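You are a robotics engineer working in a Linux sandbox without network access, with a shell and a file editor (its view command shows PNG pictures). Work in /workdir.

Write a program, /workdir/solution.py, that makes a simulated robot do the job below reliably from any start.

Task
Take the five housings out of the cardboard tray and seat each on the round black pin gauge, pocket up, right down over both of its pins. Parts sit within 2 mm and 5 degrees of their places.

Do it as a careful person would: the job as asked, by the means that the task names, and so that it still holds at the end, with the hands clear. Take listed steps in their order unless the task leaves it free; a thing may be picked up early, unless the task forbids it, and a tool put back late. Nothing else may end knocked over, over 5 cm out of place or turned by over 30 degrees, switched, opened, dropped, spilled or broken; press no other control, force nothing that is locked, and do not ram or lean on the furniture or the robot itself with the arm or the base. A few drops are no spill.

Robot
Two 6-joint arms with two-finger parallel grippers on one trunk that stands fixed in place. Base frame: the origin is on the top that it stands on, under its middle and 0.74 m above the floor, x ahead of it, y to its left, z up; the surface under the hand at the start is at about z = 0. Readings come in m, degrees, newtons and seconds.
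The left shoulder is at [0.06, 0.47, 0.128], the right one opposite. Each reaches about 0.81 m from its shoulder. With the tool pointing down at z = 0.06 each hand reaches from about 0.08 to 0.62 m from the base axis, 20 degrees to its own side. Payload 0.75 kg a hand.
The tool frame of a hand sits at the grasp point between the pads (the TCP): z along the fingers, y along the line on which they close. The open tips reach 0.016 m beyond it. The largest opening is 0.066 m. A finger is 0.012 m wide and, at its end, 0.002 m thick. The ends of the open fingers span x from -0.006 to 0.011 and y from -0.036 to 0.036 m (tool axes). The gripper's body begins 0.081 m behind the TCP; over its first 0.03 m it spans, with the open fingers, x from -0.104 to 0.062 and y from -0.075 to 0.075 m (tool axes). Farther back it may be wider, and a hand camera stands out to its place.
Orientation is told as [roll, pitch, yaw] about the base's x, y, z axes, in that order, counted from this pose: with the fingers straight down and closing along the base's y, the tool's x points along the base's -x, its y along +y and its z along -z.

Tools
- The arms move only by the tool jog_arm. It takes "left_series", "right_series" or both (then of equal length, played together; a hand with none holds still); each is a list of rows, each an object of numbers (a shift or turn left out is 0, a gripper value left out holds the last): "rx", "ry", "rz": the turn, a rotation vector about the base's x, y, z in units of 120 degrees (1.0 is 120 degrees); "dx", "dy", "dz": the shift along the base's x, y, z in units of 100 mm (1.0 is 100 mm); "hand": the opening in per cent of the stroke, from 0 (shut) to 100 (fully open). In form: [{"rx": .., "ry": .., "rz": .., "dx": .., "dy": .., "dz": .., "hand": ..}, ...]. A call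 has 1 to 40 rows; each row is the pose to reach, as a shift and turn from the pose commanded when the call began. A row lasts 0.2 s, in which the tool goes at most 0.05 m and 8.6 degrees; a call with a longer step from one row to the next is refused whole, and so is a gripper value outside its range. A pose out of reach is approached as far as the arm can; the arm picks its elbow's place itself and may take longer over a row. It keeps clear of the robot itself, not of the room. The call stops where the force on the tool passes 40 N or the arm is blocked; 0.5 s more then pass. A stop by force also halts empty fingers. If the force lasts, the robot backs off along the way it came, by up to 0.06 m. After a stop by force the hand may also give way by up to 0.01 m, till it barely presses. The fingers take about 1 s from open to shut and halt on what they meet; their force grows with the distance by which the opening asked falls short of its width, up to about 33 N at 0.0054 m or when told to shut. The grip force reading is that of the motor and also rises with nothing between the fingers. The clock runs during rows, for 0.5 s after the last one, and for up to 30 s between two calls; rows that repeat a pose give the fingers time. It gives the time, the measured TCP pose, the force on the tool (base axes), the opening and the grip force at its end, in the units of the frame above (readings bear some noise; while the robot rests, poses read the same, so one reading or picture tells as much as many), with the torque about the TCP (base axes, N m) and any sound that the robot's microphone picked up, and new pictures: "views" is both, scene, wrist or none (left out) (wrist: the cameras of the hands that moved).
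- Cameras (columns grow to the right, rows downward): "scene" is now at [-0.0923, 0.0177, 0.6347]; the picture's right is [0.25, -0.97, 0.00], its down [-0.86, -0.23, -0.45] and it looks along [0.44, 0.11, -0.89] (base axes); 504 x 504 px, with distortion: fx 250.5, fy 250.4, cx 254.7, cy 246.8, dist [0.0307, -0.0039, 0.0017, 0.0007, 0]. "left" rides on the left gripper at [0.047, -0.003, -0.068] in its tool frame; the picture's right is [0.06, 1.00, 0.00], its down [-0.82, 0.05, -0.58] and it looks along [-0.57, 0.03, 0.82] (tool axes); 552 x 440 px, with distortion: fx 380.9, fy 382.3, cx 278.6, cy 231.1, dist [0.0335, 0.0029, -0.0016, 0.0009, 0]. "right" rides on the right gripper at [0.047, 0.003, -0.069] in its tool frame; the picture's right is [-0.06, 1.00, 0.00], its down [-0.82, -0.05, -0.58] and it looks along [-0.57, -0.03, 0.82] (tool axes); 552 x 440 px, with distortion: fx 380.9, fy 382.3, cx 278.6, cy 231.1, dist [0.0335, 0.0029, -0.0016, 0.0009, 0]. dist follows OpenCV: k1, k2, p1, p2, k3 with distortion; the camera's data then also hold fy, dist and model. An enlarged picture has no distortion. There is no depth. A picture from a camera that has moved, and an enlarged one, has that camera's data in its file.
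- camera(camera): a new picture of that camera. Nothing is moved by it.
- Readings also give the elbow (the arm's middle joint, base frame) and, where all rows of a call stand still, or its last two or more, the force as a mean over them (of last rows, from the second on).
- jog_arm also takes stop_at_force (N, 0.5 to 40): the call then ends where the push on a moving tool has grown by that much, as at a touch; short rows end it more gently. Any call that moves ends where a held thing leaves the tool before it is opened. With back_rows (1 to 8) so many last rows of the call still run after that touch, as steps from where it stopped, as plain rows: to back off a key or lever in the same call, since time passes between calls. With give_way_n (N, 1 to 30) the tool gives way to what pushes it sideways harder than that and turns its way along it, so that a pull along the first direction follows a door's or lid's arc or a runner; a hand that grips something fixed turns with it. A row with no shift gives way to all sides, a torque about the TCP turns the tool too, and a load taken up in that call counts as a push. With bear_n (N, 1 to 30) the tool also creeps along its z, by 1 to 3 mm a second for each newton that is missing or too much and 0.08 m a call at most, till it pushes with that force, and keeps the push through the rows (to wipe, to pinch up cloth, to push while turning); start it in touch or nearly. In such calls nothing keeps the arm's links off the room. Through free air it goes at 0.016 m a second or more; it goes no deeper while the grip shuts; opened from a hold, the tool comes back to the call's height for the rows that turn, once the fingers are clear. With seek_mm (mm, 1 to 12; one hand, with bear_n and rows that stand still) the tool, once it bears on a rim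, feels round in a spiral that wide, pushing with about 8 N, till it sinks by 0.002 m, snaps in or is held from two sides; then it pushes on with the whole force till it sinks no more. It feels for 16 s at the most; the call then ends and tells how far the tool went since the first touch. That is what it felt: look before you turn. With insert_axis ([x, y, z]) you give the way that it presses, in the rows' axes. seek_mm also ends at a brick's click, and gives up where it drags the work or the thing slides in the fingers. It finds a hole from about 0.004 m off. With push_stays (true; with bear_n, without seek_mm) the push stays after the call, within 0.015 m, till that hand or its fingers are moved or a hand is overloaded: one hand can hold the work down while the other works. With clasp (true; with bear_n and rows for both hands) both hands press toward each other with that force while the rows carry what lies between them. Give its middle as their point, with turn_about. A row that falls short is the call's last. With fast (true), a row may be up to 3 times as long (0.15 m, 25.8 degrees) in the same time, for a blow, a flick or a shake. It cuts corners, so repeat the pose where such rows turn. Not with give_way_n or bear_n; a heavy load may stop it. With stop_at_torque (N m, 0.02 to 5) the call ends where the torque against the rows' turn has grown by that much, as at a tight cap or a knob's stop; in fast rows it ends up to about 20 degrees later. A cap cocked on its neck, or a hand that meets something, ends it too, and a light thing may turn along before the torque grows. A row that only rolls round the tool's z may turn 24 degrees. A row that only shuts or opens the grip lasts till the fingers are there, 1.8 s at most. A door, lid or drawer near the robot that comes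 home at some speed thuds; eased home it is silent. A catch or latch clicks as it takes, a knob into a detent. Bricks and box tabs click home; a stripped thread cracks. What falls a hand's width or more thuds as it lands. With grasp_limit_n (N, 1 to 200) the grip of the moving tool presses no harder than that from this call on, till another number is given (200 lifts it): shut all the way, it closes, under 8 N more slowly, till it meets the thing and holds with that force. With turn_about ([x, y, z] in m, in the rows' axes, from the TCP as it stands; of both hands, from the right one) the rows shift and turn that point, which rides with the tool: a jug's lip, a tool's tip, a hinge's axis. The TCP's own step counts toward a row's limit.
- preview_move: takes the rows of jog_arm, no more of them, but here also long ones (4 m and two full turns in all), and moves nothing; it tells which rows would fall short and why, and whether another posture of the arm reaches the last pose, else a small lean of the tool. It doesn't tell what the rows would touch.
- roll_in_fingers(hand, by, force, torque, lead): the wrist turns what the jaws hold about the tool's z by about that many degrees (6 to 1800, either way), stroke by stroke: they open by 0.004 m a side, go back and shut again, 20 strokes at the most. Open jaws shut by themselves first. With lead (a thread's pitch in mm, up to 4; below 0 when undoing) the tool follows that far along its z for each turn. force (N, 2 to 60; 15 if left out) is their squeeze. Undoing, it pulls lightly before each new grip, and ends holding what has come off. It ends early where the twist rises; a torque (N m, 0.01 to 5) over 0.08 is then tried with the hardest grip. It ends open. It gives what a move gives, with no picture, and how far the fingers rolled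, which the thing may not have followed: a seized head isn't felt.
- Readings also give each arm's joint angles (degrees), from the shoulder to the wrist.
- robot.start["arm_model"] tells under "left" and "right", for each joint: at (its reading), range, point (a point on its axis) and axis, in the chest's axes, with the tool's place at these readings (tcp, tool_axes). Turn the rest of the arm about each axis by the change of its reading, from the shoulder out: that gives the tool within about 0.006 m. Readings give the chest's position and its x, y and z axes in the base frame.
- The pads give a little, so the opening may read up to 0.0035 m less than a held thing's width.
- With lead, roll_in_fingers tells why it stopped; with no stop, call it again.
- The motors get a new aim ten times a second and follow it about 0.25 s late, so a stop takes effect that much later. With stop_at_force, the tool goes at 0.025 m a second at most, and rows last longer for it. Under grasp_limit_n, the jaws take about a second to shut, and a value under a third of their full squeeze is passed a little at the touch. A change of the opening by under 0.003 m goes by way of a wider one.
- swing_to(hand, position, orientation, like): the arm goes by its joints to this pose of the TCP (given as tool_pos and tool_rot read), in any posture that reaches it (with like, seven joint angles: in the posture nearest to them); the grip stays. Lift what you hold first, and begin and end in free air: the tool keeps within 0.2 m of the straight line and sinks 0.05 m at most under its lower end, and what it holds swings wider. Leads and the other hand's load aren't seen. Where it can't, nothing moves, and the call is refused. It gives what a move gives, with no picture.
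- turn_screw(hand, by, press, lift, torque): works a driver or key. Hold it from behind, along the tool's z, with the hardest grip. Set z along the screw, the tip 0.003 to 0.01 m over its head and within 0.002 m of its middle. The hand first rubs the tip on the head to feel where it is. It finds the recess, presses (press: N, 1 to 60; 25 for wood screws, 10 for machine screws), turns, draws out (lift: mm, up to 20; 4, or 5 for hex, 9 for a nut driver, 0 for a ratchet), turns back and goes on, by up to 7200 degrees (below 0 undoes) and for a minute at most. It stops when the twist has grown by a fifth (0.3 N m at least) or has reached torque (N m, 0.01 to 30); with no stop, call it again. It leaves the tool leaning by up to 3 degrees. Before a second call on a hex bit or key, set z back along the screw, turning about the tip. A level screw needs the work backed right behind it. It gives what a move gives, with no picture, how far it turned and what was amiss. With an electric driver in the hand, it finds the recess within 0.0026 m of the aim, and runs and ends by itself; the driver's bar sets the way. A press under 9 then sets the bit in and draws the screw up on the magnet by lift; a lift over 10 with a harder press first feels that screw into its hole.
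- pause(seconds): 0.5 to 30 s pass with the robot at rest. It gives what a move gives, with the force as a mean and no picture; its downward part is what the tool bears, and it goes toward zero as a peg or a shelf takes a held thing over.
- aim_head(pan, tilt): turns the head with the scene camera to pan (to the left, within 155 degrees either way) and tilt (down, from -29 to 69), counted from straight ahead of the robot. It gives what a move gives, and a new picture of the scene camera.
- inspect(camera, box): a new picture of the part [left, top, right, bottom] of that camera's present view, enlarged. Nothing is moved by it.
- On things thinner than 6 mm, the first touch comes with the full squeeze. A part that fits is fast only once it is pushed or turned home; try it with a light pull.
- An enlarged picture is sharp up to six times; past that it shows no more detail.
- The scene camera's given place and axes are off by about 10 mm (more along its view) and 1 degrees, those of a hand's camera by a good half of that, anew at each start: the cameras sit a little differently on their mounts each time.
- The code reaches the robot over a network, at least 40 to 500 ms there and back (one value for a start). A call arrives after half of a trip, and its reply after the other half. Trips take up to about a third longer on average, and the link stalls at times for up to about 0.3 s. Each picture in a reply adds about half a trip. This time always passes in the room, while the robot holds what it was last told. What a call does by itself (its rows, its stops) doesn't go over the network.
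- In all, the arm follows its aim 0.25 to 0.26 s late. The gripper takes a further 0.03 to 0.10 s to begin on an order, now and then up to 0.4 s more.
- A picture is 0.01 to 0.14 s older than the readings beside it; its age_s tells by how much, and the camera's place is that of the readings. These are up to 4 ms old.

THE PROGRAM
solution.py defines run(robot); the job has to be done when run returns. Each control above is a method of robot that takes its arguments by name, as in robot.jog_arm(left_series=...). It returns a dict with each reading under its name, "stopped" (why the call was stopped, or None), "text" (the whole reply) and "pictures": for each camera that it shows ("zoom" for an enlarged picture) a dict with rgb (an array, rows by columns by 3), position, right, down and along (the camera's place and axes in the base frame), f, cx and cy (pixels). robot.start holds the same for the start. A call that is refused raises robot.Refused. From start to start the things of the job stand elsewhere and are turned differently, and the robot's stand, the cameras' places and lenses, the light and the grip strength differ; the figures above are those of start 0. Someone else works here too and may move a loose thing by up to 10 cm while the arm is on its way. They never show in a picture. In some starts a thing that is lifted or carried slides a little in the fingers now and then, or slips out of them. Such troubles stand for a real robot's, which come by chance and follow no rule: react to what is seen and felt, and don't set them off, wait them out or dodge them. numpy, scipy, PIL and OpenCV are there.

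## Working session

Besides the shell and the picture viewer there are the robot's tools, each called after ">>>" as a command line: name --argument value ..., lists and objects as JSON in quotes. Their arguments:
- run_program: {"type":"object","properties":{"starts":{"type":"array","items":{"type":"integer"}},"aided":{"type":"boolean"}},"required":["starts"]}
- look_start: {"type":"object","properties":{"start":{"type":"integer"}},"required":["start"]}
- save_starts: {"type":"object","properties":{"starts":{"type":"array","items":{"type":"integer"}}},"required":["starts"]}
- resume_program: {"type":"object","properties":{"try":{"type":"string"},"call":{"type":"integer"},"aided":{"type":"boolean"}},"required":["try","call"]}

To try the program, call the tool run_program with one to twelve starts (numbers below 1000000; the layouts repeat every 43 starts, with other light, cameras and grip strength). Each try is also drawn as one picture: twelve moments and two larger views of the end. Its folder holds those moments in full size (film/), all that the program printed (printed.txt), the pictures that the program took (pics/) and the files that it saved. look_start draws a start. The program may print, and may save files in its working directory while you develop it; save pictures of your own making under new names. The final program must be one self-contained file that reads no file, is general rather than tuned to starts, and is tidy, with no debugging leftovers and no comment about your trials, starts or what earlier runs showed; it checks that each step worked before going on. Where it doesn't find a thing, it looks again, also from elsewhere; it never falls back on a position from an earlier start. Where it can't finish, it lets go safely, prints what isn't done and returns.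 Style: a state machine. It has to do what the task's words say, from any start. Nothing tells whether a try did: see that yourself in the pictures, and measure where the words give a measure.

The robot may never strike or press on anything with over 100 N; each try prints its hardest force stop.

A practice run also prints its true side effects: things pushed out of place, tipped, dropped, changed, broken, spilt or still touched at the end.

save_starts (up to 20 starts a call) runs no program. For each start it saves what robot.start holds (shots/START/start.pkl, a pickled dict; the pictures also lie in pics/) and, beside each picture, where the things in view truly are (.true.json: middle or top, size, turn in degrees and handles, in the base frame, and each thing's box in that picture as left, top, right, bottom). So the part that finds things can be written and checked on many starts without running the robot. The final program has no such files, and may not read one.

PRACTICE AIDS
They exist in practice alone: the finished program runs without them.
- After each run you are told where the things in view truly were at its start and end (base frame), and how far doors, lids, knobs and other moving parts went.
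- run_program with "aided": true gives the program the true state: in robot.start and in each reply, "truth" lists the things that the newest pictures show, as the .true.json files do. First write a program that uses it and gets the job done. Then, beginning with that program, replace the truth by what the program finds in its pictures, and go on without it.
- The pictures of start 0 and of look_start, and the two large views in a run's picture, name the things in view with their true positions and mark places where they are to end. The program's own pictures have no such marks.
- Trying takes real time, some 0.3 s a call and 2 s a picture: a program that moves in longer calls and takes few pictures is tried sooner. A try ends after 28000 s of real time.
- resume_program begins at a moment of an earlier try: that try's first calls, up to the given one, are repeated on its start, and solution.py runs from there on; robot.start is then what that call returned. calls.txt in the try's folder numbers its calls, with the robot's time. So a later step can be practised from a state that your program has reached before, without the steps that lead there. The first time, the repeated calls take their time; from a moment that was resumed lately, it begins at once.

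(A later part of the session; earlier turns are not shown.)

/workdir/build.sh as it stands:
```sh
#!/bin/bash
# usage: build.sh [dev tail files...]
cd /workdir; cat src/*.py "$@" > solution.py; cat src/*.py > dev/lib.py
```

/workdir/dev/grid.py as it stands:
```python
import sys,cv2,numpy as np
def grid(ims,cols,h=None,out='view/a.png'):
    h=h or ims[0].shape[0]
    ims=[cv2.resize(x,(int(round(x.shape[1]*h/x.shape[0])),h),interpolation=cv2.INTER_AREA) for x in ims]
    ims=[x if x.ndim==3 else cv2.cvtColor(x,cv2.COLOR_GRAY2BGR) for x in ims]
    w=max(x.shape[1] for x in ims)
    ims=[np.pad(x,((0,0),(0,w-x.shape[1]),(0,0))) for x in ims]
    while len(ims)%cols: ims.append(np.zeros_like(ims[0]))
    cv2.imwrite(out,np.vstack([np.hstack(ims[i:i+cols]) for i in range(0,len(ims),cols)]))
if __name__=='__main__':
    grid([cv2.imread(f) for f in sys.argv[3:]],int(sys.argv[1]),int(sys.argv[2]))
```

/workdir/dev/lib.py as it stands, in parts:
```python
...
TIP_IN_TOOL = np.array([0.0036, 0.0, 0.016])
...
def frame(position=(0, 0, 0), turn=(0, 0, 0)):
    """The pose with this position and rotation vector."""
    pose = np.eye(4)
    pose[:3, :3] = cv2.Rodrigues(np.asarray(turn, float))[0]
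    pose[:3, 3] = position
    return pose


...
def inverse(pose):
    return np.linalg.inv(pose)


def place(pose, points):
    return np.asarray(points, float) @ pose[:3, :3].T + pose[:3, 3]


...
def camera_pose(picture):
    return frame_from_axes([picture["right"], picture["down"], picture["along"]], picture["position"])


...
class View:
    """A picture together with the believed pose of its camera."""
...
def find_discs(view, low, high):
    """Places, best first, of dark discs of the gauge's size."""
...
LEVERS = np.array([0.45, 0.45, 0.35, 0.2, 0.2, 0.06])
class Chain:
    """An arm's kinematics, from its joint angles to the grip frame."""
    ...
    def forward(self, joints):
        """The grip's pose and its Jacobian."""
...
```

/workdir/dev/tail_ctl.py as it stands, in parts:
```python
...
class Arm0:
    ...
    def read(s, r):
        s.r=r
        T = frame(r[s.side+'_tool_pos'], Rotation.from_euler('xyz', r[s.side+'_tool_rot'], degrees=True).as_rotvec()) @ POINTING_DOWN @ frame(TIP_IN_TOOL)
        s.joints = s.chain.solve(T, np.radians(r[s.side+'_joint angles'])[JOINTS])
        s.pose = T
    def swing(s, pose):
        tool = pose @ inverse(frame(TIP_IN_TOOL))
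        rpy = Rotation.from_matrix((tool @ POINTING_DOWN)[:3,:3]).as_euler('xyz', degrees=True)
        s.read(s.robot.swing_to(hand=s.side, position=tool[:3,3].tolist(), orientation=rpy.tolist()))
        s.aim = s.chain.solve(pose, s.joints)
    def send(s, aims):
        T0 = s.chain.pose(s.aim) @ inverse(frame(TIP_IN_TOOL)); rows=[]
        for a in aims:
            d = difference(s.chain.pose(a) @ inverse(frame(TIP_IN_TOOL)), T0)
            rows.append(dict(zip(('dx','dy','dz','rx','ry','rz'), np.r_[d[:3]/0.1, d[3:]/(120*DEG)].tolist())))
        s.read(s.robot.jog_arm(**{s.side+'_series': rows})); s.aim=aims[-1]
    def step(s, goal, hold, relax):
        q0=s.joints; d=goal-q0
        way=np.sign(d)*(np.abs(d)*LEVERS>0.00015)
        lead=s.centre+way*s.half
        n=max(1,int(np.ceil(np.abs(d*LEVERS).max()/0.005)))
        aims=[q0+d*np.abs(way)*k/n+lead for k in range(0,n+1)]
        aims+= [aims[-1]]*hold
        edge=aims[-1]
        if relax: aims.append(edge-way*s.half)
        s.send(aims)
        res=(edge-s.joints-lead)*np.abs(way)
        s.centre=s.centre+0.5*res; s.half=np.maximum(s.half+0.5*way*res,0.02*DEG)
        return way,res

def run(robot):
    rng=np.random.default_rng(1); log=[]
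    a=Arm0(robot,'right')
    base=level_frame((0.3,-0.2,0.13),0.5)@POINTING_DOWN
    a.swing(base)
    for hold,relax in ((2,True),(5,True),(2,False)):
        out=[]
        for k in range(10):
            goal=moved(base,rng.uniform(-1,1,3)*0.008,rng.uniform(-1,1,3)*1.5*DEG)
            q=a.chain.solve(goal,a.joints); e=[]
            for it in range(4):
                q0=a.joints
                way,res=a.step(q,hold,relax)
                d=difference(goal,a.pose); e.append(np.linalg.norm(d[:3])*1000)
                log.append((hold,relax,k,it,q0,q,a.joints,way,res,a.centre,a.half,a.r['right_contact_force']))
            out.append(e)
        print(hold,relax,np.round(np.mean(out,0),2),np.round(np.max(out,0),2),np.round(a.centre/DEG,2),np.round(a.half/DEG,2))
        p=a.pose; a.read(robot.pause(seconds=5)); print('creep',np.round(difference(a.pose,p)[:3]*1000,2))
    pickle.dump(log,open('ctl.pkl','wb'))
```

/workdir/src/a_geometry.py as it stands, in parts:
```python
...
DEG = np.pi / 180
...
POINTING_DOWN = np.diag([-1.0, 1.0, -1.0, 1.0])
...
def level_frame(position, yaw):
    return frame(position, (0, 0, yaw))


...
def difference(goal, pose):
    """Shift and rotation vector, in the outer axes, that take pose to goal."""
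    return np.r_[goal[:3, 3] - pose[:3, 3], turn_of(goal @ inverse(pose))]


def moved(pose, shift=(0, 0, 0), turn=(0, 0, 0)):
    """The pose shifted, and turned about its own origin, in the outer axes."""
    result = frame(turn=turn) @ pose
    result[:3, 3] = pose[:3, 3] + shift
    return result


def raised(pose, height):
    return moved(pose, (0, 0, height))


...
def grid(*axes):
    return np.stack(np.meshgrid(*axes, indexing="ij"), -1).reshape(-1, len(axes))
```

```bash
cd /workdir && python3 - <<'EOF'
import pickle,numpy as np
np.set_printoptions(precision=2,suppress=True,linewidth=200,sign=' ')
for st in (0,3,5):
    L=pickle.load(open(f'runs/009_start{st}/ctl.pkl','rb'))
    c=np.radians([0,-1.15,-0.48,0,0.12,0]); h=np.radians([.22,1.15,.52,.3,.32,.25]); R=[]
    for hold,relax,k,it,q0,q,q1,way,res,c1,h1,f in L:
        R.append((way,np.degrees(c+way*h+res),np.degrees(q1-q0),[hold+10*relax]*6)); c,h=c1,h1
    R=np.array(R)
    for j in range(6):
        s=''
        for w in(-1,1):
            for nm,m in (('big',abs(R[:,2,j])>0.4),('small',(abs(R[:,2,j])<0.4)&(abs(R[:,2,j])>0.05))):
                x=R[(R[:,0,j]==w)&m,1,j]; s+=f' {w:+d}{nm} {x.mean():+.2f}±{x.std():.2f}({len(x)})'
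        x=R[(R[:,0,j]==0),2,j]
        print(st,j,s,f'still {x.mean():+.2f}±{x.std():.2f}')
EOF
```

```text
0 0  -1big -0.09±0.06(13) -1small -0.12±0.10(20) +1big +0.18±0.07(11) +1small +0.14±0.08(22) still +0.00±0.03
0 1  -1big -1.94±0.12(13) -1small -1.95±0.10(23) +1big -0.09±0.10(11) +1small -0.10±0.09(25) still -0.01±0.03
0 2  -1big -0.84±0.10(13) -1small -0.79±0.14(28) +1big +0.01±0.12(17) +1small -0.03±0.11(30) still +0.00±0.03
0 3  -1big -0.13±0.12(16) -1small -0.14±0.11(25) +1big +0.10±0.12(17) +1small +0.13±0.14(23) still -0.01±0.08
0 4  -1big -0.03±0.12(19) -1small -0.06±0.12(25) +1big +0.18±0.15(13) +1small +0.22±0.12(29) still -0.01±0.08
0 5  -1big -0.08±0.11(14) -1small -0.18±0.11(11) +1big +0.24±0.14(15) +1small +0.20±0.17(10) still +0.01±0.12
3 0  -1big -0.10±0.08(13) -1small -0.08±0.09(22) +1big +0.21±0.10(11) +1small +0.14±0.08(30) still -0.02±0.05
3 1  -1big -1.95±0.12(14) -1small -1.95±0.09(30) +1big +0.02±0.09(10) +1small -0.06±0.12(27) still +0.00±0.03
3 2  -1big -0.73±0.16(16) -1small -0.73±0.13(28) +1big -0.02±0.11(15) +1small -0.06±0.12(27) still +0.03±0.06
3 3  -1big -0.17±0.11(15) -1small -0.21±0.14(30) +1big +0.14±0.14(14) +1small +0.10±0.11(25) still -0.04±0.11
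3 4  -1big -0.11±0.13(18) -1small -0.13±0.12(26) +1big +0.10±0.17(16) +1small +0.13±0.11(18) still +0.00±0.10
3 5  -1big -0.11±0.15(17) -1small -0.25±0.14(10) +1big +0.22±0.17(17) +1small +0.25±0.18(17) still -0.03±0.14
5 0  -1big -0.20±0.09(12) -1small -0.13±0.07(26) +1big +0.11±0.11(13) +1small +0.10±0.07(20) still -0.00±0.04
5 1  -1big -1.75±0.13(16) -1small -1.75±0.12(24) +1big -0.05±0.09(12) +1small -0.12±0.10(26) still -0.01±0.04
5 2  -1big -0.90±0.14(18) -1small -0.84±0.14(35) +1big -0.02±0.16(22) +1small -0.03±0.14(25) still +0.02±0.05
5 3  -1big -0.10±0.11(19) -1small -0.10±0.10(24) +1big +0.13±0.13(14) +1small +0.12±0.15(27) still +0.03±0.08
5 4  -1big -0.13±0.10(19) -1small -0.10±0.10(23) +1big +0.18±0.13(15) +1small +0.19±0.17(18) still +0.00±0.09
5 5  -1big -0.23±0.20(18) -1small -0.14±0.09(12) +1big +0.14±0.15(19) +1small +0.14±0.17(9) still -0.02±0.10
```

```bash
cd /workdir && python3 - <<'EOF'
s=open('dev/tail_ctl.py').read()
i=s.index('    def step(s')
s=s[:i]+'''    def step(s, goal, hold, relax):
        q0=s.joints
        pose,J=s.chain.forward(q0); W=np.array([1,1,.5,.04,.04,.04]); e=difference(goal,pose)*W; J=J*W[:,None]
        best=None
        for m in grid(*[[0,1]]*6):
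            d=np.linalg.pinv(J*m)@e
            cost=((J@d-e)**2).sum()+((J*m*0.09*DEG)**2).sum()
            if best is None or cost<best[0]: best=(cost,d*m,m)
        _,d,m=best
        if not m.any(): return None
        way=np.sign(d)
        lead=s.centre+way*s.half
        n=max(1,int(np.ceil(np.abs(d*LEVERS).max()/0.005)))
        aims=[q0+d*k/n+lead for k in range(0,n+1)]
        aims+= [aims[-1]]*hold
        edge=aims[-1]
        if relax: aims.append(edge-way*s.half)
        s.send(aims)
        res=(edge-s.joints-lead)*np.abs(way)
        s.centre=s.centre+0.15*res; s.half=np.maximum(s.half+0.15*way*res,0.02*DEG)
        return way,res

def run(robot):
    rng=np.random.default_rng(1); log=[]
    a=Arm0(robot,'right')
    a.centre = np.radians([0,-1.,-0.42,0,0.05,0]); a.half=np.radians([.14,.92,.4,.13,.13,.17])
    base=level_frame((0.3,-0.2,0.13),0.5)@POINTING_DOWN
    a.swing(base)
    for hold,relax in ((2,True),(4,True)):
        out=[]; dn=[]; tl=[]; nn=0
        for k in range(14):
            goal=moved(base,rng.uniform(-1,1,3)*0.008,rng.uniform(-1,1,3)*1.5*DEG)
            e=[]
            for it in range(4):
                nn+=a.step(goal,hold,relax) is not None
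                d=difference(goal,a.pose); e.append(np.linalg.norm(d[:2])*1000)
            out.append(e); tl.append(np.linalg.norm(d[3:])/DEG)
            goal=raised(goal,-0.006); a.step(goal,hold,relax); d=difference(goal,a.pose); dn.append([np.linalg.norm(d[:2])*1000,abs(d[2])*1000,np.linalg.norm(d[3:])/DEG])
        print(hold,relax,nn,np.round(np.mean(out,0),2),np.round(np.max(out,0),2),np.round(np.mean(tl),2),'down',np.round(np.mean(dn,0),2),np.round(np.max(dn,0),2))
        p=a.pose; a.read(robot.pause(seconds=5)); print('creep',np.round(difference(a.pose,p)[:3]*1000,2),np.round(a.centre/DEG,2),np.round(a.half/DEG,2))
'''
open('dev/tail_ctl.py','w').write(s)
EOF
bash build.sh dev/tail_ctl.py
```

```text
(no output)
```

>>> run_program --starts '[0,3,5,9]' --aided true

```text
start 0: the program ran to its end; ended at 313 s after 136 calls; force stops 0; side effects: none; picture: runs/010_start0/film.png
truly, at the start (base frame, m): deburred housing middle [0.327, 0.46, 0.012], turned -140.0 degrees; deburred housing middle [0.373, 0.341, 0.012], turned -130.0 degrees; deburred housing middle [0.295, 0.308, 0.012], turned 55.0 degrees; deburred housing middle [0.342, 0.166, 0.012], turned -20.0 degrees; deburred housing middle [0.217, 0.128, 0.012], turned -60.0 degrees; tagged cardboard tray middle [0.325, 0.284, 0.026], turned -15.0 degrees
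truly, at the end (base frame, m): deburred housing middle [0.327, 0.46, 0.012], turned -140.0 degrees; deburred housing middle [0.373, 0.341, 0.012], turned -130.0 degrees; deburred housing middle [0.295, 0.308, 0.012], turned 55.0 degrees; deburred housing middle [0.342, 0.166, 0.012], turned -20.0 degrees; deburred housing middle [0.217, 0.128, 0.012], turned -60.0 degrees; tagged cardboard tray middle [0.325, 0.284, 0.026], turned -15.0 degrees; gauging leaflet middle [0.636, 0.054, 0.133], turned -91.0 degrees
2 True 50 [0.73 0.47 0.39 0.38] [1.19 0.85 0.75 0.95] 0.29 down [0.66 0.74 0.37] [1.56 1.28 0.56]
creep [0.55 0.62 0.69] [ 0.01 -0.99 -0.38 -0.01  0.03  0.03] [0.16 0.95 0.47 0.18 0.23 0.1 ]
4 True 55 [0.89 0.61 0.48 0.41] [1.82 1.36 0.89 0.84] 0.33 down [0.4  0.39 0.43] [0.86 0.87 0.86]
creep [-0.1  0.1  0.5] [-0.02 -1.05 -0.37 -0.05  0.03  0.08] [0.14 0.88 0.46 0.13 0.25 0.13]

start 3: the program ran to its end; ended at 280 s after 120 calls; force stops 0; side effects: none; picture: runs/010_start3/film.png
truly, at the start (base frame, m): deburred housing middle [0.165, 0.239, 0.012], turned 105.0 degrees; deburred housing middle [0.251, 0.188, 0.012], turned -114.0 degrees; deburred housing middle [0.185, 0.134, 0.012], turned 71.0 degrees; deburred housing middle [0.27, 0.061, 0.012], turned 87.0 degrees; deburred housing middle [0.243, -0.062, 0.012], turned -8.0 degrees; tagged cardboard tray middle [0.221, 0.12, 0.026], turned 1.0 degrees; gauging leaflet middle [0.637, 0.012, 0.133], turned -96.0 degrees
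truly, at the end (base frame, m): deburred housing middle [0.165, 0.239, 0.012], turned 105.0 degrees; deburred housing middle [0.251, 0.188, 0.012], turned -114.0 degrees; deburred housing middle [0.185, 0.134, 0.012], turned 71.0 degrees; deburred housing middle [0.27, 0.061, 0.012], turned 87.0 degrees; deburred housing middle [0.243, -0.062, 0.012], turned -8.0 degrees; tagged cardboard tray middle [0.221, 0.12, 0.026], turned 1.0 degrees; gauging leaflet middle [0.637, 0.012, 0.133], turned -96.0 degrees
2 True 42 [0.59 0.45 0.43 0.29] [1.12 0.99 1.05 0.57] 0.33 down [0.52 0.58 0.48] [1.03 1.21 1.01]
creep [-0.3 -0.2 -0.4] [-0.02 -1.03 -0.29  0.1  -0.04 -0.01] [0.17 1.01 0.45 0.18 0.25 0.2 ]
4 True 47 [0.69 0.47 0.46 0.36] [1.54 0.87 0.79 0.7 ] 0.37 down [0.56 0.48 0.56] [1.18 1.21 0.92]
creep [0.32 0.22 0.49] [ 0.05 -1.05 -0.32  0.15  0.04  0.06] [0.15 1.01 0.36 0.15 0.26 0.22]

start 5: the program ran to its end; ended at 264 s after 131 calls; force stops 0; side effects: none; picture: runs/010_start5/film.png
truly, at the start (base frame, m): deburred housing middle [0.116, 0.278, 0.012], turned 105.0 degrees; deburred housing middle [0.274, 0.207, 0.012], turned -68.0 degrees; deburred housing middle [0.214, 0.075, 0.012], turned -79.0 degrees; deburred housing middle [0.286, 0.068, 0.012], turned 100.0 degrees; deburred housing middle [0.194, -0.031, 0.012], turned 75.0 degrees; tagged cardboard tray middle [0.215, 0.128, 0.026], turned 12.0 degrees; gauging leaflet middle [0.538, -0.09, 0.133], turned -84.0 degrees
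truly, at the end (base frame, m): deburred housing middle [0.116, 0.278, 0.012], turned 105.0 degrees; deburred housing middle [0.274, 0.207, 0.012], turned -68.0 degrees; deburred housing middle [0.214, 0.075, 0.012], turned -79.0 degrees; deburred housing middle [0.286, 0.068, 0.012], turned 100.0 degrees; deburred housing middle [0.194, -0.031, 0.012], turned 75.0 degrees; gauging leaflet middle [0.538, -0.09, 0.133], turned -84.0 degrees; tagged cardboard tray middle [0.215, 0.128, 0.026], turned 12.0 degrees
2 True 50 [0.48 0.46 0.4  0.31] [0.85 0.87 0.83 0.52] 0.44 down [0.48 0.49 0.52] [1.02 1.18 0.81]
creep [-0.2 -0.2 -0.3] [-0.08 -0.89 -0.39 -0.04 -0.04 -0.07] [0.15 0.93 0.5  0.26 0.25 0.13]
4 True 50 [0.71 0.49 0.48 0.35] [1.34 0.86 1.34 0.85] 0.44 down [0.39 0.63 0.56] [0.67 1.46 0.98]
creep [ 0.04 -0.01  0.39] [-0.07 -0.9  -0.5   0.04  0.08 -0.06] [0.15 0.84 0.43 0.15 0.23 0.11]

start 9: the program crashed; ended at 0 s after 0 calls; force stops 0; side effects: none; picture: runs/010_start9/film.png
truly, at the start (base frame, m): deburred housing middle [0.164, 0.301, 0.012], turned -164.0 degrees; deburred housing middle [0.259, 0.28, 0.012], turned -114.0 degrees; deburred housing middle [0.189, 0.135, 0.012], turned 69.0 degrees; deburred housing middle [0.275, 0.055, 0.012], turned -98.0 degrees; deburred housing middle [0.167, -0.022, 0.012], turned 21.0 degrees; tagged cardboard tray middle [0.224, 0.12, 0.026], turned -1.0 degrees; gauging leaflet middle [0.465, -0.121, 0.133], turned -90.0 degrees
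truly, at the end (base frame, m): deburred housing middle [0.164, 0.301, 0.012], turned -164.0 degrees; deburred housing middle [0.259, 0.28, 0.012], turned -114.0 degrees; deburred housing middle [0.189, 0.135, 0.012], turned 69.0 degrees; deburred housing middle [0.275, 0.055, 0.012], turned -98.0 degrees; deburred housing middle [0.167, -0.022, 0.012], turned 21.0 degrees; tagged cardboard tray middle [0.224, 0.12, 0.026], turned -1.0 degrees; gauging leaflet middle [0.465, -0.121, 0.133], turned -90.0 degrees
Traceback (most recent call last):
  File "solution.py", line 638, in run
    a=Arm0(robot,'right')
  File "solution.py", line 596, in __init__
    s.read(robot.start)
    ~~~~~~^^^^^^^^^^^^^
  File "solution.py", line 601, in read
    s.joints = s.chain.solve(T, np.radians(r[s.side+'_joint angles'])[JOINTS])
               ~~~~~~~~~~~~~^^^^^^^^^^^^^^^^^^^^^^^^^^^^^^^^^^^^^^^^^^^^^^^^^^
  File "solution.py", line 588, in solve
    raise Trouble("a pose is out of reach")
<run_path>.Trouble: a pose is out of reach
```

```bash
cd /workdir && python3 - <<'EOF'
import pickle,numpy as np,json
for i in range(43):
    s=pickle.load(open(f'shots/{i}/start.pkl','rb'))
    T=json.load(open(f'shots/{i}/pics/000_scene.true.json'))['things']
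    print(i,s['left_tool_pos'],s['left_tool_rot'],s['right_tool_pos'],s['right_joint angles'],s['head pan, tilt'], s['chest position'])
EOF
```

```text
0 [0.3229, 0.4796, 0.2801] [0.1, 0.4, 0.1] [0.3959, -0.4705, 0.2048] [0.0, -3.9, 0.0, 99.0, -0.2, 85.5, -0.1] [14.7, 63.0] [0.0001, 0.0002, 0.1281]
1 [0.3959, 0.4707, 0.2418] [0.0, 0.6, 0.0] [0.3614, -0.4776, 0.2467] [-1.4, -10.6, 0.0, 98.2, -0.1, 92.9, -1.4] [-6.8, 55.4] [-0.0001, -0.0002, 0.128]
2 [0.306, 0.4295, 0.2975] [0.0, 0.4, -0.1] [0.3962, -0.4692, 0.2049] [0.1, -3.8, 0.0, 99.0, 0.1, 85.4, 0.1] [15.2, 55.9] [0.0001, 0.0001, 0.128]
3 [0.3602, 0.2119, 0.2209] [0.3, 0.5, -0.1] [0.3454, -0.0792, 0.2194] [53.9, 27.5, 0.0, 52.5, 0.0, 100.8, 53.8] [-4.4, 59.9] [0.0001, 0.0002, 0.1281]
4 [0.3112, 0.3204, 0.2677] [0.4, 0.4, -0.1] [0.2891, -0.0219, 0.219] [62.9, 33.5, 0.0, 42.4, 0.1, 104.9, 62.9] [4.6, 52.9] [0.0, 0.0001, 0.1279]
5 [0.3312, 0.2562, 0.2684] [0.3, 0.4, -0.1] [0.2896, -0.0135, 0.2176] [63.3, 36.4, 0.0, 37.5, 0.1, 107.0, 63.2] [-0.7, 56.1] [-0.0002, 0.0001, 0.128]
6 [0.3409, 0.243, 0.2524] [0.3, 0.3, -0.1] [0.3527, -0.036, 0.2178] [56.0, 42.8, 0.0, 25.8, 0.0, 112.3, 55.9] [9.1, 56.4] [0.0001, -0.0001, 0.1279]
7 [0.2789, 0.219, 0.3129] [0.5, 0.4, -0.1] [0.3526, -0.0413, 0.2205] [55.7, 39.6, 0.0, 31.2, -0.1, 109.6, 55.6] [12.4, 52.9] [-0.0001, 0.0, 0.1281]
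8 [0.3365, 0.2495, 0.262] [0.4, 0.4, 0.0] [0.3498, -0.0535, 0.2178] [55.1, 35.1, 0.0, 39.8, 0.1, 106.1, 55.0] [7.9, 65.9] [-0.0002, -0.0, 0.1282]
9 [0.3198, 0.3351, 0.2448] [0.3, 0.5, 0.0] [0.2897, 0.0074, 0.2167] [64.3, 50.2, 0.0, 11.5, 0.0, 119.2, 64.1] [0.7, 68.8] [0.0, -0.0, 0.128]
10 [0.3532, 0.2249, 0.2453] [0.5, 0.5, 0.0] [0.3492, -0.0603, 0.2177] [54.8, 32.9, 0.0, 43.6, 0.0, 104.4, 54.7] [0.1, 66.2] [0.0002, 0.0, 0.1279]
11 [0.3399, 0.3333, 0.3039] [0.2, 0.5, -0.1] [0.2897, 0.0024, 0.2181] [64.0, 43.9, 0.0, 23.5, 0.1, 113.4, 63.9] [6.2, 65.1] [-0.0002, 0.0001, 0.1279]
12 [0.3391, 0.2446, 0.2463] [0.4, 0.5, -0.1] [0.2898, -0.0041, 0.2173] [63.7, 40.4, 0.0, 30.3, 0.1, 110.3, 63.6] [1.1, 59.9] [-0.0001, 0.0001, 0.128]
13 [0.2756, 0.2229, 0.3228] [0.4, 0.3, -0.1] [0.3485, -0.0633, 0.2188] [54.6, 32.0, 0.0, 45.0, 0.0, 103.9, 54.5] [12.4, 64.2] [-0.0001, -0.0001, 0.128]
14 [0.285, 0.3059, 0.2925] [0.2, 0.4, -0.1] [0.2897, 0.0026, 0.218] [64.0, 44.2, 0.0, 23.0, 0.2, 113.7, 63.9] [14.2, 60.2] [-0.0, 0.0001, 0.1279]
15 [0.3082, 0.3258, 0.3347] [0.2, 0.4, -0.1] [0.2894, -0.0201, 0.2189] [63.0, 34.0, 0.0, 41.5, 0.0, 105.2, 62.9] [1.5, 61.6] [0.0001, -0.0002, 0.128]
16 [0.4066, 0.2953, 0.2206] [0.4, 0.4, -0.1] [0.2799, -0.0746, 0.2678] [60.9, 21.8, 0.0, 52.1, 0.0, 106.8, 60.8] [3.0, 60.8] [0.0001, -0.0, 0.1283]
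17 [0.3215, 0.2678, 0.3031] [0.4, 0.5, -0.1] [0.3462, -0.0746, 0.2185] [54.1, 28.6, 0.0, 50.7, 0.1, 101.5, 54.0] [9.9, 55.6] [-0.0, 0.0002, 0.128]
18 [0.3116, 0.2799, 0.2967] [0.4, 0.4, -0.1] [0.2868, -0.0416, 0.2185] [62.1, 27.8, 0.0, 52.2, 0.1, 100.9, 62.0] [2.6, 57.6] [0.0, -0.0, 0.1281]
19 [0.2702, 0.2299, 0.3346] [0.5, 0.3, 0.0] [0.3534, -0.0298, 0.2179] [56.3, 48.6, 0.0, 14.5, 0.0, 117.7, 56.2] [2.4, 55.3] [0.0001, 0.0001, 0.128]
20 [0.3654, 0.3172, 0.2537] [0.3, 0.5, -0.1] [0.3436, -0.0843, 0.2187] [53.7, 26.2, 0.0, 54.8, 0.0, 99.9, 53.6] [-0.5, 60.2] [-0.0, 0.0001, 0.1281]
21 [0.4465, 0.3689, 0.2204] [0.2, 0.7, -0.1] [0.3496, -0.0585, 0.242] [54.9, 36.5, 0.0, 32.5, 0.0, 111.9, 54.7] [7.3, 60.6] [-0.0001, 0.0001, 0.1281]
22 [0.3453, 0.2829, 0.2485] [0.4, 0.5, 0.0] [0.2896, -0.0183, 0.2179] [63.1, 34.7, 0.0, 40.4, 0.1, 105.8, 62.9] [2.7, 58.5] [0.0001, 0.0002, 0.128]
23 [0.3394, 0.3525, 0.2642] [0.3, 0.5, -0.1] [0.289, -0.0208, 0.2186] [63.0, 33.8, 0.0, 41.9, 0.1, 105.1, 62.9] [7.9, 55.3] [0.0, 0.0, 0.1278]
24 [0.2806, 0.2164, 0.3039] [0.4, 0.3, -0.1] [0.2868, -0.0437, 0.2535] [62.0, 29.9, 0.0, 41.6, 0.0, 109.3, 61.9] [4.4, 60.1] [-0.0, -0.0001, 0.128]
25 [0.3029, 0.1837, 0.2831] [0.5, 0.5, 0.0] [0.2824, -0.066, 0.2598] [61.2, 23.5, 0.0, 51.0, 0.0, 106.1, 61.2] [0.1, 47.2] [-0.0, -0.0001, 0.128]
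26 [0.3513, 0.3027, 0.2602] [0.4, 0.6, 0.0] [0.3508, -0.0487, 0.2185] [55.4, 36.8, 0.0, 36.7, 0.0, 107.4, 55.3] [-0.4, 67.5] [-0.0, 0.0001, 0.1279]
27 [0.3398, 0.2438, 0.2212] [0.4, 0.4, -0.1] [0.3375, -0.1084, 0.2187] [52.5, 20.3, 0.0, 63.9, 0.0, 96.6, 52.5] [5.4, 45.1] [0.0, -0.0001, 0.1281]
28 [0.2743, 0.3666, 0.3341] [0.2, 0.4, 0.1] [0.3959, -0.4699, 0.2046] [0.1, -3.8, 0.0, 99.0, -0.2, 85.4, -0.2] [10.7, 59.1] [0.0002, -0.0001, 0.128]
29 [0.3268, 0.2617, 0.2683] [0.3, 0.4, -0.1] [0.2897, -0.0128, 0.2186] [63.3, 36.7, 0.0, 36.8, 0.1, 107.3, 63.2] [-3.8, 56.4] [0.0, 0.0002, 0.1281]
30 [0.3561, 0.2203, 0.2205] [0.5, 0.5, -0.1] [0.3464, -0.0731, 0.2191] [54.1, 29.0, 0.0, 50.0, 0.2, 101.8, 54.0] [3.9, 66.7] [-0.0001, 0.0002, 0.1282]
31 [0.3953, 0.3481, 0.2486] [0.3, 0.6, -0.1] [0.2889, -0.0294, 0.2433] [62.5, 33.7, 0.0, 37.2, 0.0, 109.9, 62.5] [-0.7, 67.4] [-0.0002, -0.0001, 0.1278]
32 [0.2815, 0.2151, 0.3024] [0.4, 0.3, -0.1] [0.2865, -0.0474, 0.2702] [61.8, 30.8, 0.0, 36.7, 0.0, 113.2, 61.7] [8.4, 66.3] [-0.0, 0.0, 0.128]
33 [0.3599, 0.3992, 0.2776] [0.2, 0.5, -0.1] [0.2906, -0.0002, 0.2179] [63.9, 42.5, 0.0, 26.3, 0.0, 112.1, 63.8] [11.2, 43.3] [-0.0001, -0.0001, 0.1282]
34 [0.3654, 0.3373, 0.2907] [0.2, 0.3, -0.1] [0.2896, -0.0116, 0.2184] [63.4, 37.1, 0.0, 36.1, 0.0, 107.7, 63.2] [3.8, 51.7] [0.0002, 0.0002, 0.1279]
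35 [0.3333, 0.2538, 0.2679] [0.4, 0.5, 0.0] [0.2884, -0.0287, 0.2184] [62.6, 31.4, 0.0, 46.1, 0.1, 103.3, 62.5] [0.9, 60.7] [-0.0001, 0.0001, 0.128]
36 [0.3372, 0.2483, 0.2539] [0.4, 0.4, -0.1] [0.3372, -0.1081, 0.2193] [52.5, 20.3, 0.0, 63.9, 0.0, 96.5, 52.4] [3.0, 55.0] [-0.0001, 0.0, 0.128]
37 [0.3054, 0.3419, 0.2425] [0.3, 0.4, -0.1] [0.2895, -0.0126, 0.2186] [63.3, 36.6, 0.0, 36.9, 0.0, 107.3, 63.2] [10.7, 56.1] [0.0, -0.0, 0.1278]
38 [0.3225, 0.2674, 0.2953] [0.4, 0.4, 0.0] [0.3475, -0.069, 0.219] [54.3, 30.2, 0.0, 47.9, 0.1, 102.6, 54.2] [7.3, 68.8] [0.0, -0.0, 0.1281]
39 [0.3043, 0.1812, 0.2609] [0.4, 0.3, 0.0] [0.2838, -0.0597, 0.2697] [61.4, 26.6, 0.0, 44.0, 0.0, 110.2, 61.3] [8.0, 53.8] [0.0001, -0.0001, 0.1278]
40 [0.3031, 0.4061, 0.3295] [0.2, 0.4, 0.0] [0.3956, -0.4694, 0.2041] [0.0, -3.8, 0.0, 99.1, 0.1, 85.4, -0.1] [16.2, 52.3] [-0.0001, 0.0, 0.1282]
41 [0.2934, 0.1996, 0.2947] [0.5, 0.3, 0.0] [0.2788, -0.0799, 0.2688] [60.7, 20.4, 0.0, 54.0, 0.0, 106.3, 60.7] [-1.8, 65.6] [-0.0, -0.0, 0.1281]
42 [0.2981, 0.1908, 0.2941] [0.4, 0.4, -0.2] [0.2828, -0.0636, 0.252] [61.3, 23.6, 0.0, 52.5, 0.0, 104.6, 61.3] [4.3, 56.1] [-0.0001, 0.0, 0.1281]
```

```bash
cd /workdir && bash build.sh && python3 - <<'EOF'
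import sys,pickle; sys.path.insert(0,'dev')
from lib import *
for i in (0,9,19,11):
    s=pickle.load(open(f'shots/{i}/start.pkl','rb'))
    c=Chain(s,'right'); p=c.pivots
    u=p[2]-p[1]; f=p[4]-p[2]
    print(i,np.linalg.norm(u),np.linalg.norm(f),np.degrees(np.arccos(u@f/np.linalg.norm(u)/np.linalg.norm(f))),np.degrees(c.home), np.linalg.norm(p[4]-p[1]))
    T = frame(s['right_tool_pos'], Rotation.from_euler('xyz', s['right_tool_rot'], degrees=True).as_rotvec()) @ POINTING_DOWN @ frame(TIP_IN_TOOL)
    print(difference(T,c.home_pose).round(4))
EOF
```

```text
0 0.3059218854544408 0.29991780540674806 87.80305965373493 [ 0.   -3.87 99.04 -0.15 85.46 -0.15] 0.43654709940623815
[-0.     -0.0002  0.0001  0.0008  0.0004 -0.0003]
9 0.30587432059589437 0.299958480460213 0.25468308739194734 [6.4300e+01 5.0220e+01 1.1500e+01 4.0000e-02 1.1916e+02 6.4140e+01] 0.6058313049026106
[-0.     -0.      0.     -0.0005  0.0005 -0.0006]
19 0.3059032036445516 0.2999344595074063 3.3269264584541607 [5.6320e+01 4.8570e+01 1.4550e+01 4.0000e-02 1.1769e+02 5.6240e+01] 0.6055823725968251
[-0.0001 -0.0003  0.0001  0.0008 -0.0005 -0.0008]
11 0.3058979241511782 0.2999824994895536 12.308477597032864 [6.4030e+01 4.3930e+01 2.3530e+01 9.0000e-02 1.1335e+02 6.3870e+01] 0.6023890105239303
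[ 0.0001 -0.      0.0001 -0.0002  0.0003 -0.0007]
```

```bash
cd /workdir && cat > dev/t4.py <<'EOF'
import sys,pickle,json,time; sys.path.insert(0,'dev')
from lib import *
from grid import grid as mont
lo,hi=(-0.05,-0.65),(0.75,0.7); ims=[]
for i in range(43):
    s=pickle.load(open(f'shots/{i}/start.pkl','rb')); T=[]
    for c in('scene','left','right'): T+=json.load(open(f'shots/{i}/pics/000_{c}.true.json'))['things']
    p=s['pictures']['scene']; v=View(p,camera_pose(p))
    g=find_discs(v,lo,hi)[0]
    lf=[x for x in T if 'leaflet' in x['name']]
    if not lf: print(i,'none'); continue
    lf=lf[0]; F=level_frame(lf['centre'],lf['yaw']*DEG)
    def d(p):
        q=np.abs(place(inverse(F),(p[0],p[1],0))[:2])-np.array(lf['size'][:2])/2
        return np.linalg.norm(np.maximum(q,0))
    print(i,lf['centre'][:2],lf['yaw'],'gauge',g[:2].round(2),round(d(g),3),'housing',round(min(d(x['centre']) for x in T if 'hous' in x['name']),3))
    if i in(1,9,14,31): ims.append(s['pictures']['scene']['rgb'][...,::-1]); ims.append(s['pictures']['right']['rgb'][...,::-1])
mont(ims,4,440)
EOF
python3 dev/t4.py
```

```text
0 none
1 none
2 none
3 [0.637, 0.012] -96.0 gauge [ 0.33 -0.24] 0.201 housing 0.274
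4 [0.578, 0.027] -91.0 gauge [ 0.27 -0.18] 0.213 housing 0.119
5 [0.538, -0.09] -84.0 gauge [ 0.21 -0.25] 0.243 housing 0.138
6 [0.62, -0.154] -102.0 gauge [ 0.35 -0.24] 0.151 housing 0.171
7 [0.54, -0.079] -84.0 gauge [ 0.24 -0.22] 0.218 housing 0.113
8 [0.66, -0.05] -92.0 gauge [ 0.32 -0.23] 0.235 housing 0.151
9 [0.465, -0.121] -90.0 gauge [ 0.13 -0.24] 0.238 housing 0.094
10 [0.584, -0.06] -83.0 gauge [ 0.33 -0.21] 0.174 housing 0.143
11 [0.553, -0.046] -77.0 gauge [ 0.27 -0.18] 0.211 housing 0.103
12 [0.586, -0.209] -94.0 gauge [ 0.32 -0.23] 0.166 housing 0.16
13 [0.559, -0.128] -94.0 gauge [ 0.32 -0.22] 0.139 housing 0.121
14 [0.604, -0.027] -91.0 gauge [ 0.27 -0.16] 0.231 housing 0.102
15 [0.599, -0.109] -96.0 gauge [ 0.33 -0.24] 0.159 housing 0.148
16 [0.613, -0.059] -93.0 gauge [ 0.33 -0.22] 0.173 housing 0.167
17 [0.616, -0.146] -92.0 gauge [ 0.35 -0.23] 0.17 housing 0.143
18 [0.651, -0.036] -90.0 gauge [ 0.31 -0.24] 0.241 housing 0.153
19 [0.65, -0.035] -91.0 gauge [ 0.32 -0.24] 0.228 housing 0.139
20 [0.651, -0.126] -86.0 gauge [ 0.36 -0.25] 0.204 housing 0.132
21 [0.574, -0.043] -91.0 gauge [ 0.33 -0.24] 0.149 housing 0.131
22 [0.568, -0.074] -83.0 gauge [ 0.33 -0.23] 0.155 housing 0.165
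23 [0.572, -0.166] -96.0 gauge [ 0.32 -0.23] 0.148 housing 0.163
24 [0.596, -0.102] -86.0 gauge [ 0.33 -0.24] 0.174 housing 0.186
25 [0.647, -0.165] -93.0 gauge [ 0.31 -0.22] 0.234 housing 0.184
26 [0.622, -0.172] -92.0 gauge [ 0.34 -0.24] 0.18 housing 0.309
27 [0.665, -0.116] -91.0 gauge [ 0.34 -0.24] 0.229 housing 0.111
28 [0.587, -0.187] -83.0 gauge [ 0.28 -0.19] 0.208 housing 0.179
29 [0.579, -0.09] -87.0 gauge [ 0.31 -0.23] 0.176 housing 0.177
30 [0.58, -0.127] -94.0 gauge [ 0.27 -0.24] 0.207 housing 0.111
31 [0.614, -0.143] -89.0 gauge [ 0.34 -0.23] 0.182 housing 0.088
32 [0.631, -0.155] -95.0 gauge [ 0.33 -0.21] 0.195 housing 0.189
33 [0.59, -0.115] -89.0 gauge [ 0.33 -0.18] 0.17 housing 0.126
34 [0.623, -0.124] -88.0 gauge [ 0.31 -0.24] 0.218 housing 0.165
35 [0.662, -0.107] -92.0 gauge [ 0.37 -0.25] 0.19 housing 0.097
36 [0.538, -0.083] -90.0 gauge [ 0.24 -0.22] 0.203 housing 0.124
37 [0.637, -0.184] -92.0 gauge [ 0.32 -0.18] 0.221 housing 0.158
38 [0.529, -0.168] -92.0 gauge [ 0.23 -0.23] 0.204 housing 0.156
39 [0.609, -0.139] -79.0 gauge [ 0.31 -0.23] 0.211 housing 0.119
40 none
41 [0.549, -0.106] -90.0 gauge [ 0.24 -0.23] 0.217 housing 0.071
42 [0.646, -0.163] -95.0 gauge [ 0.34 -0.22] 0.206 housing 0.174
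```

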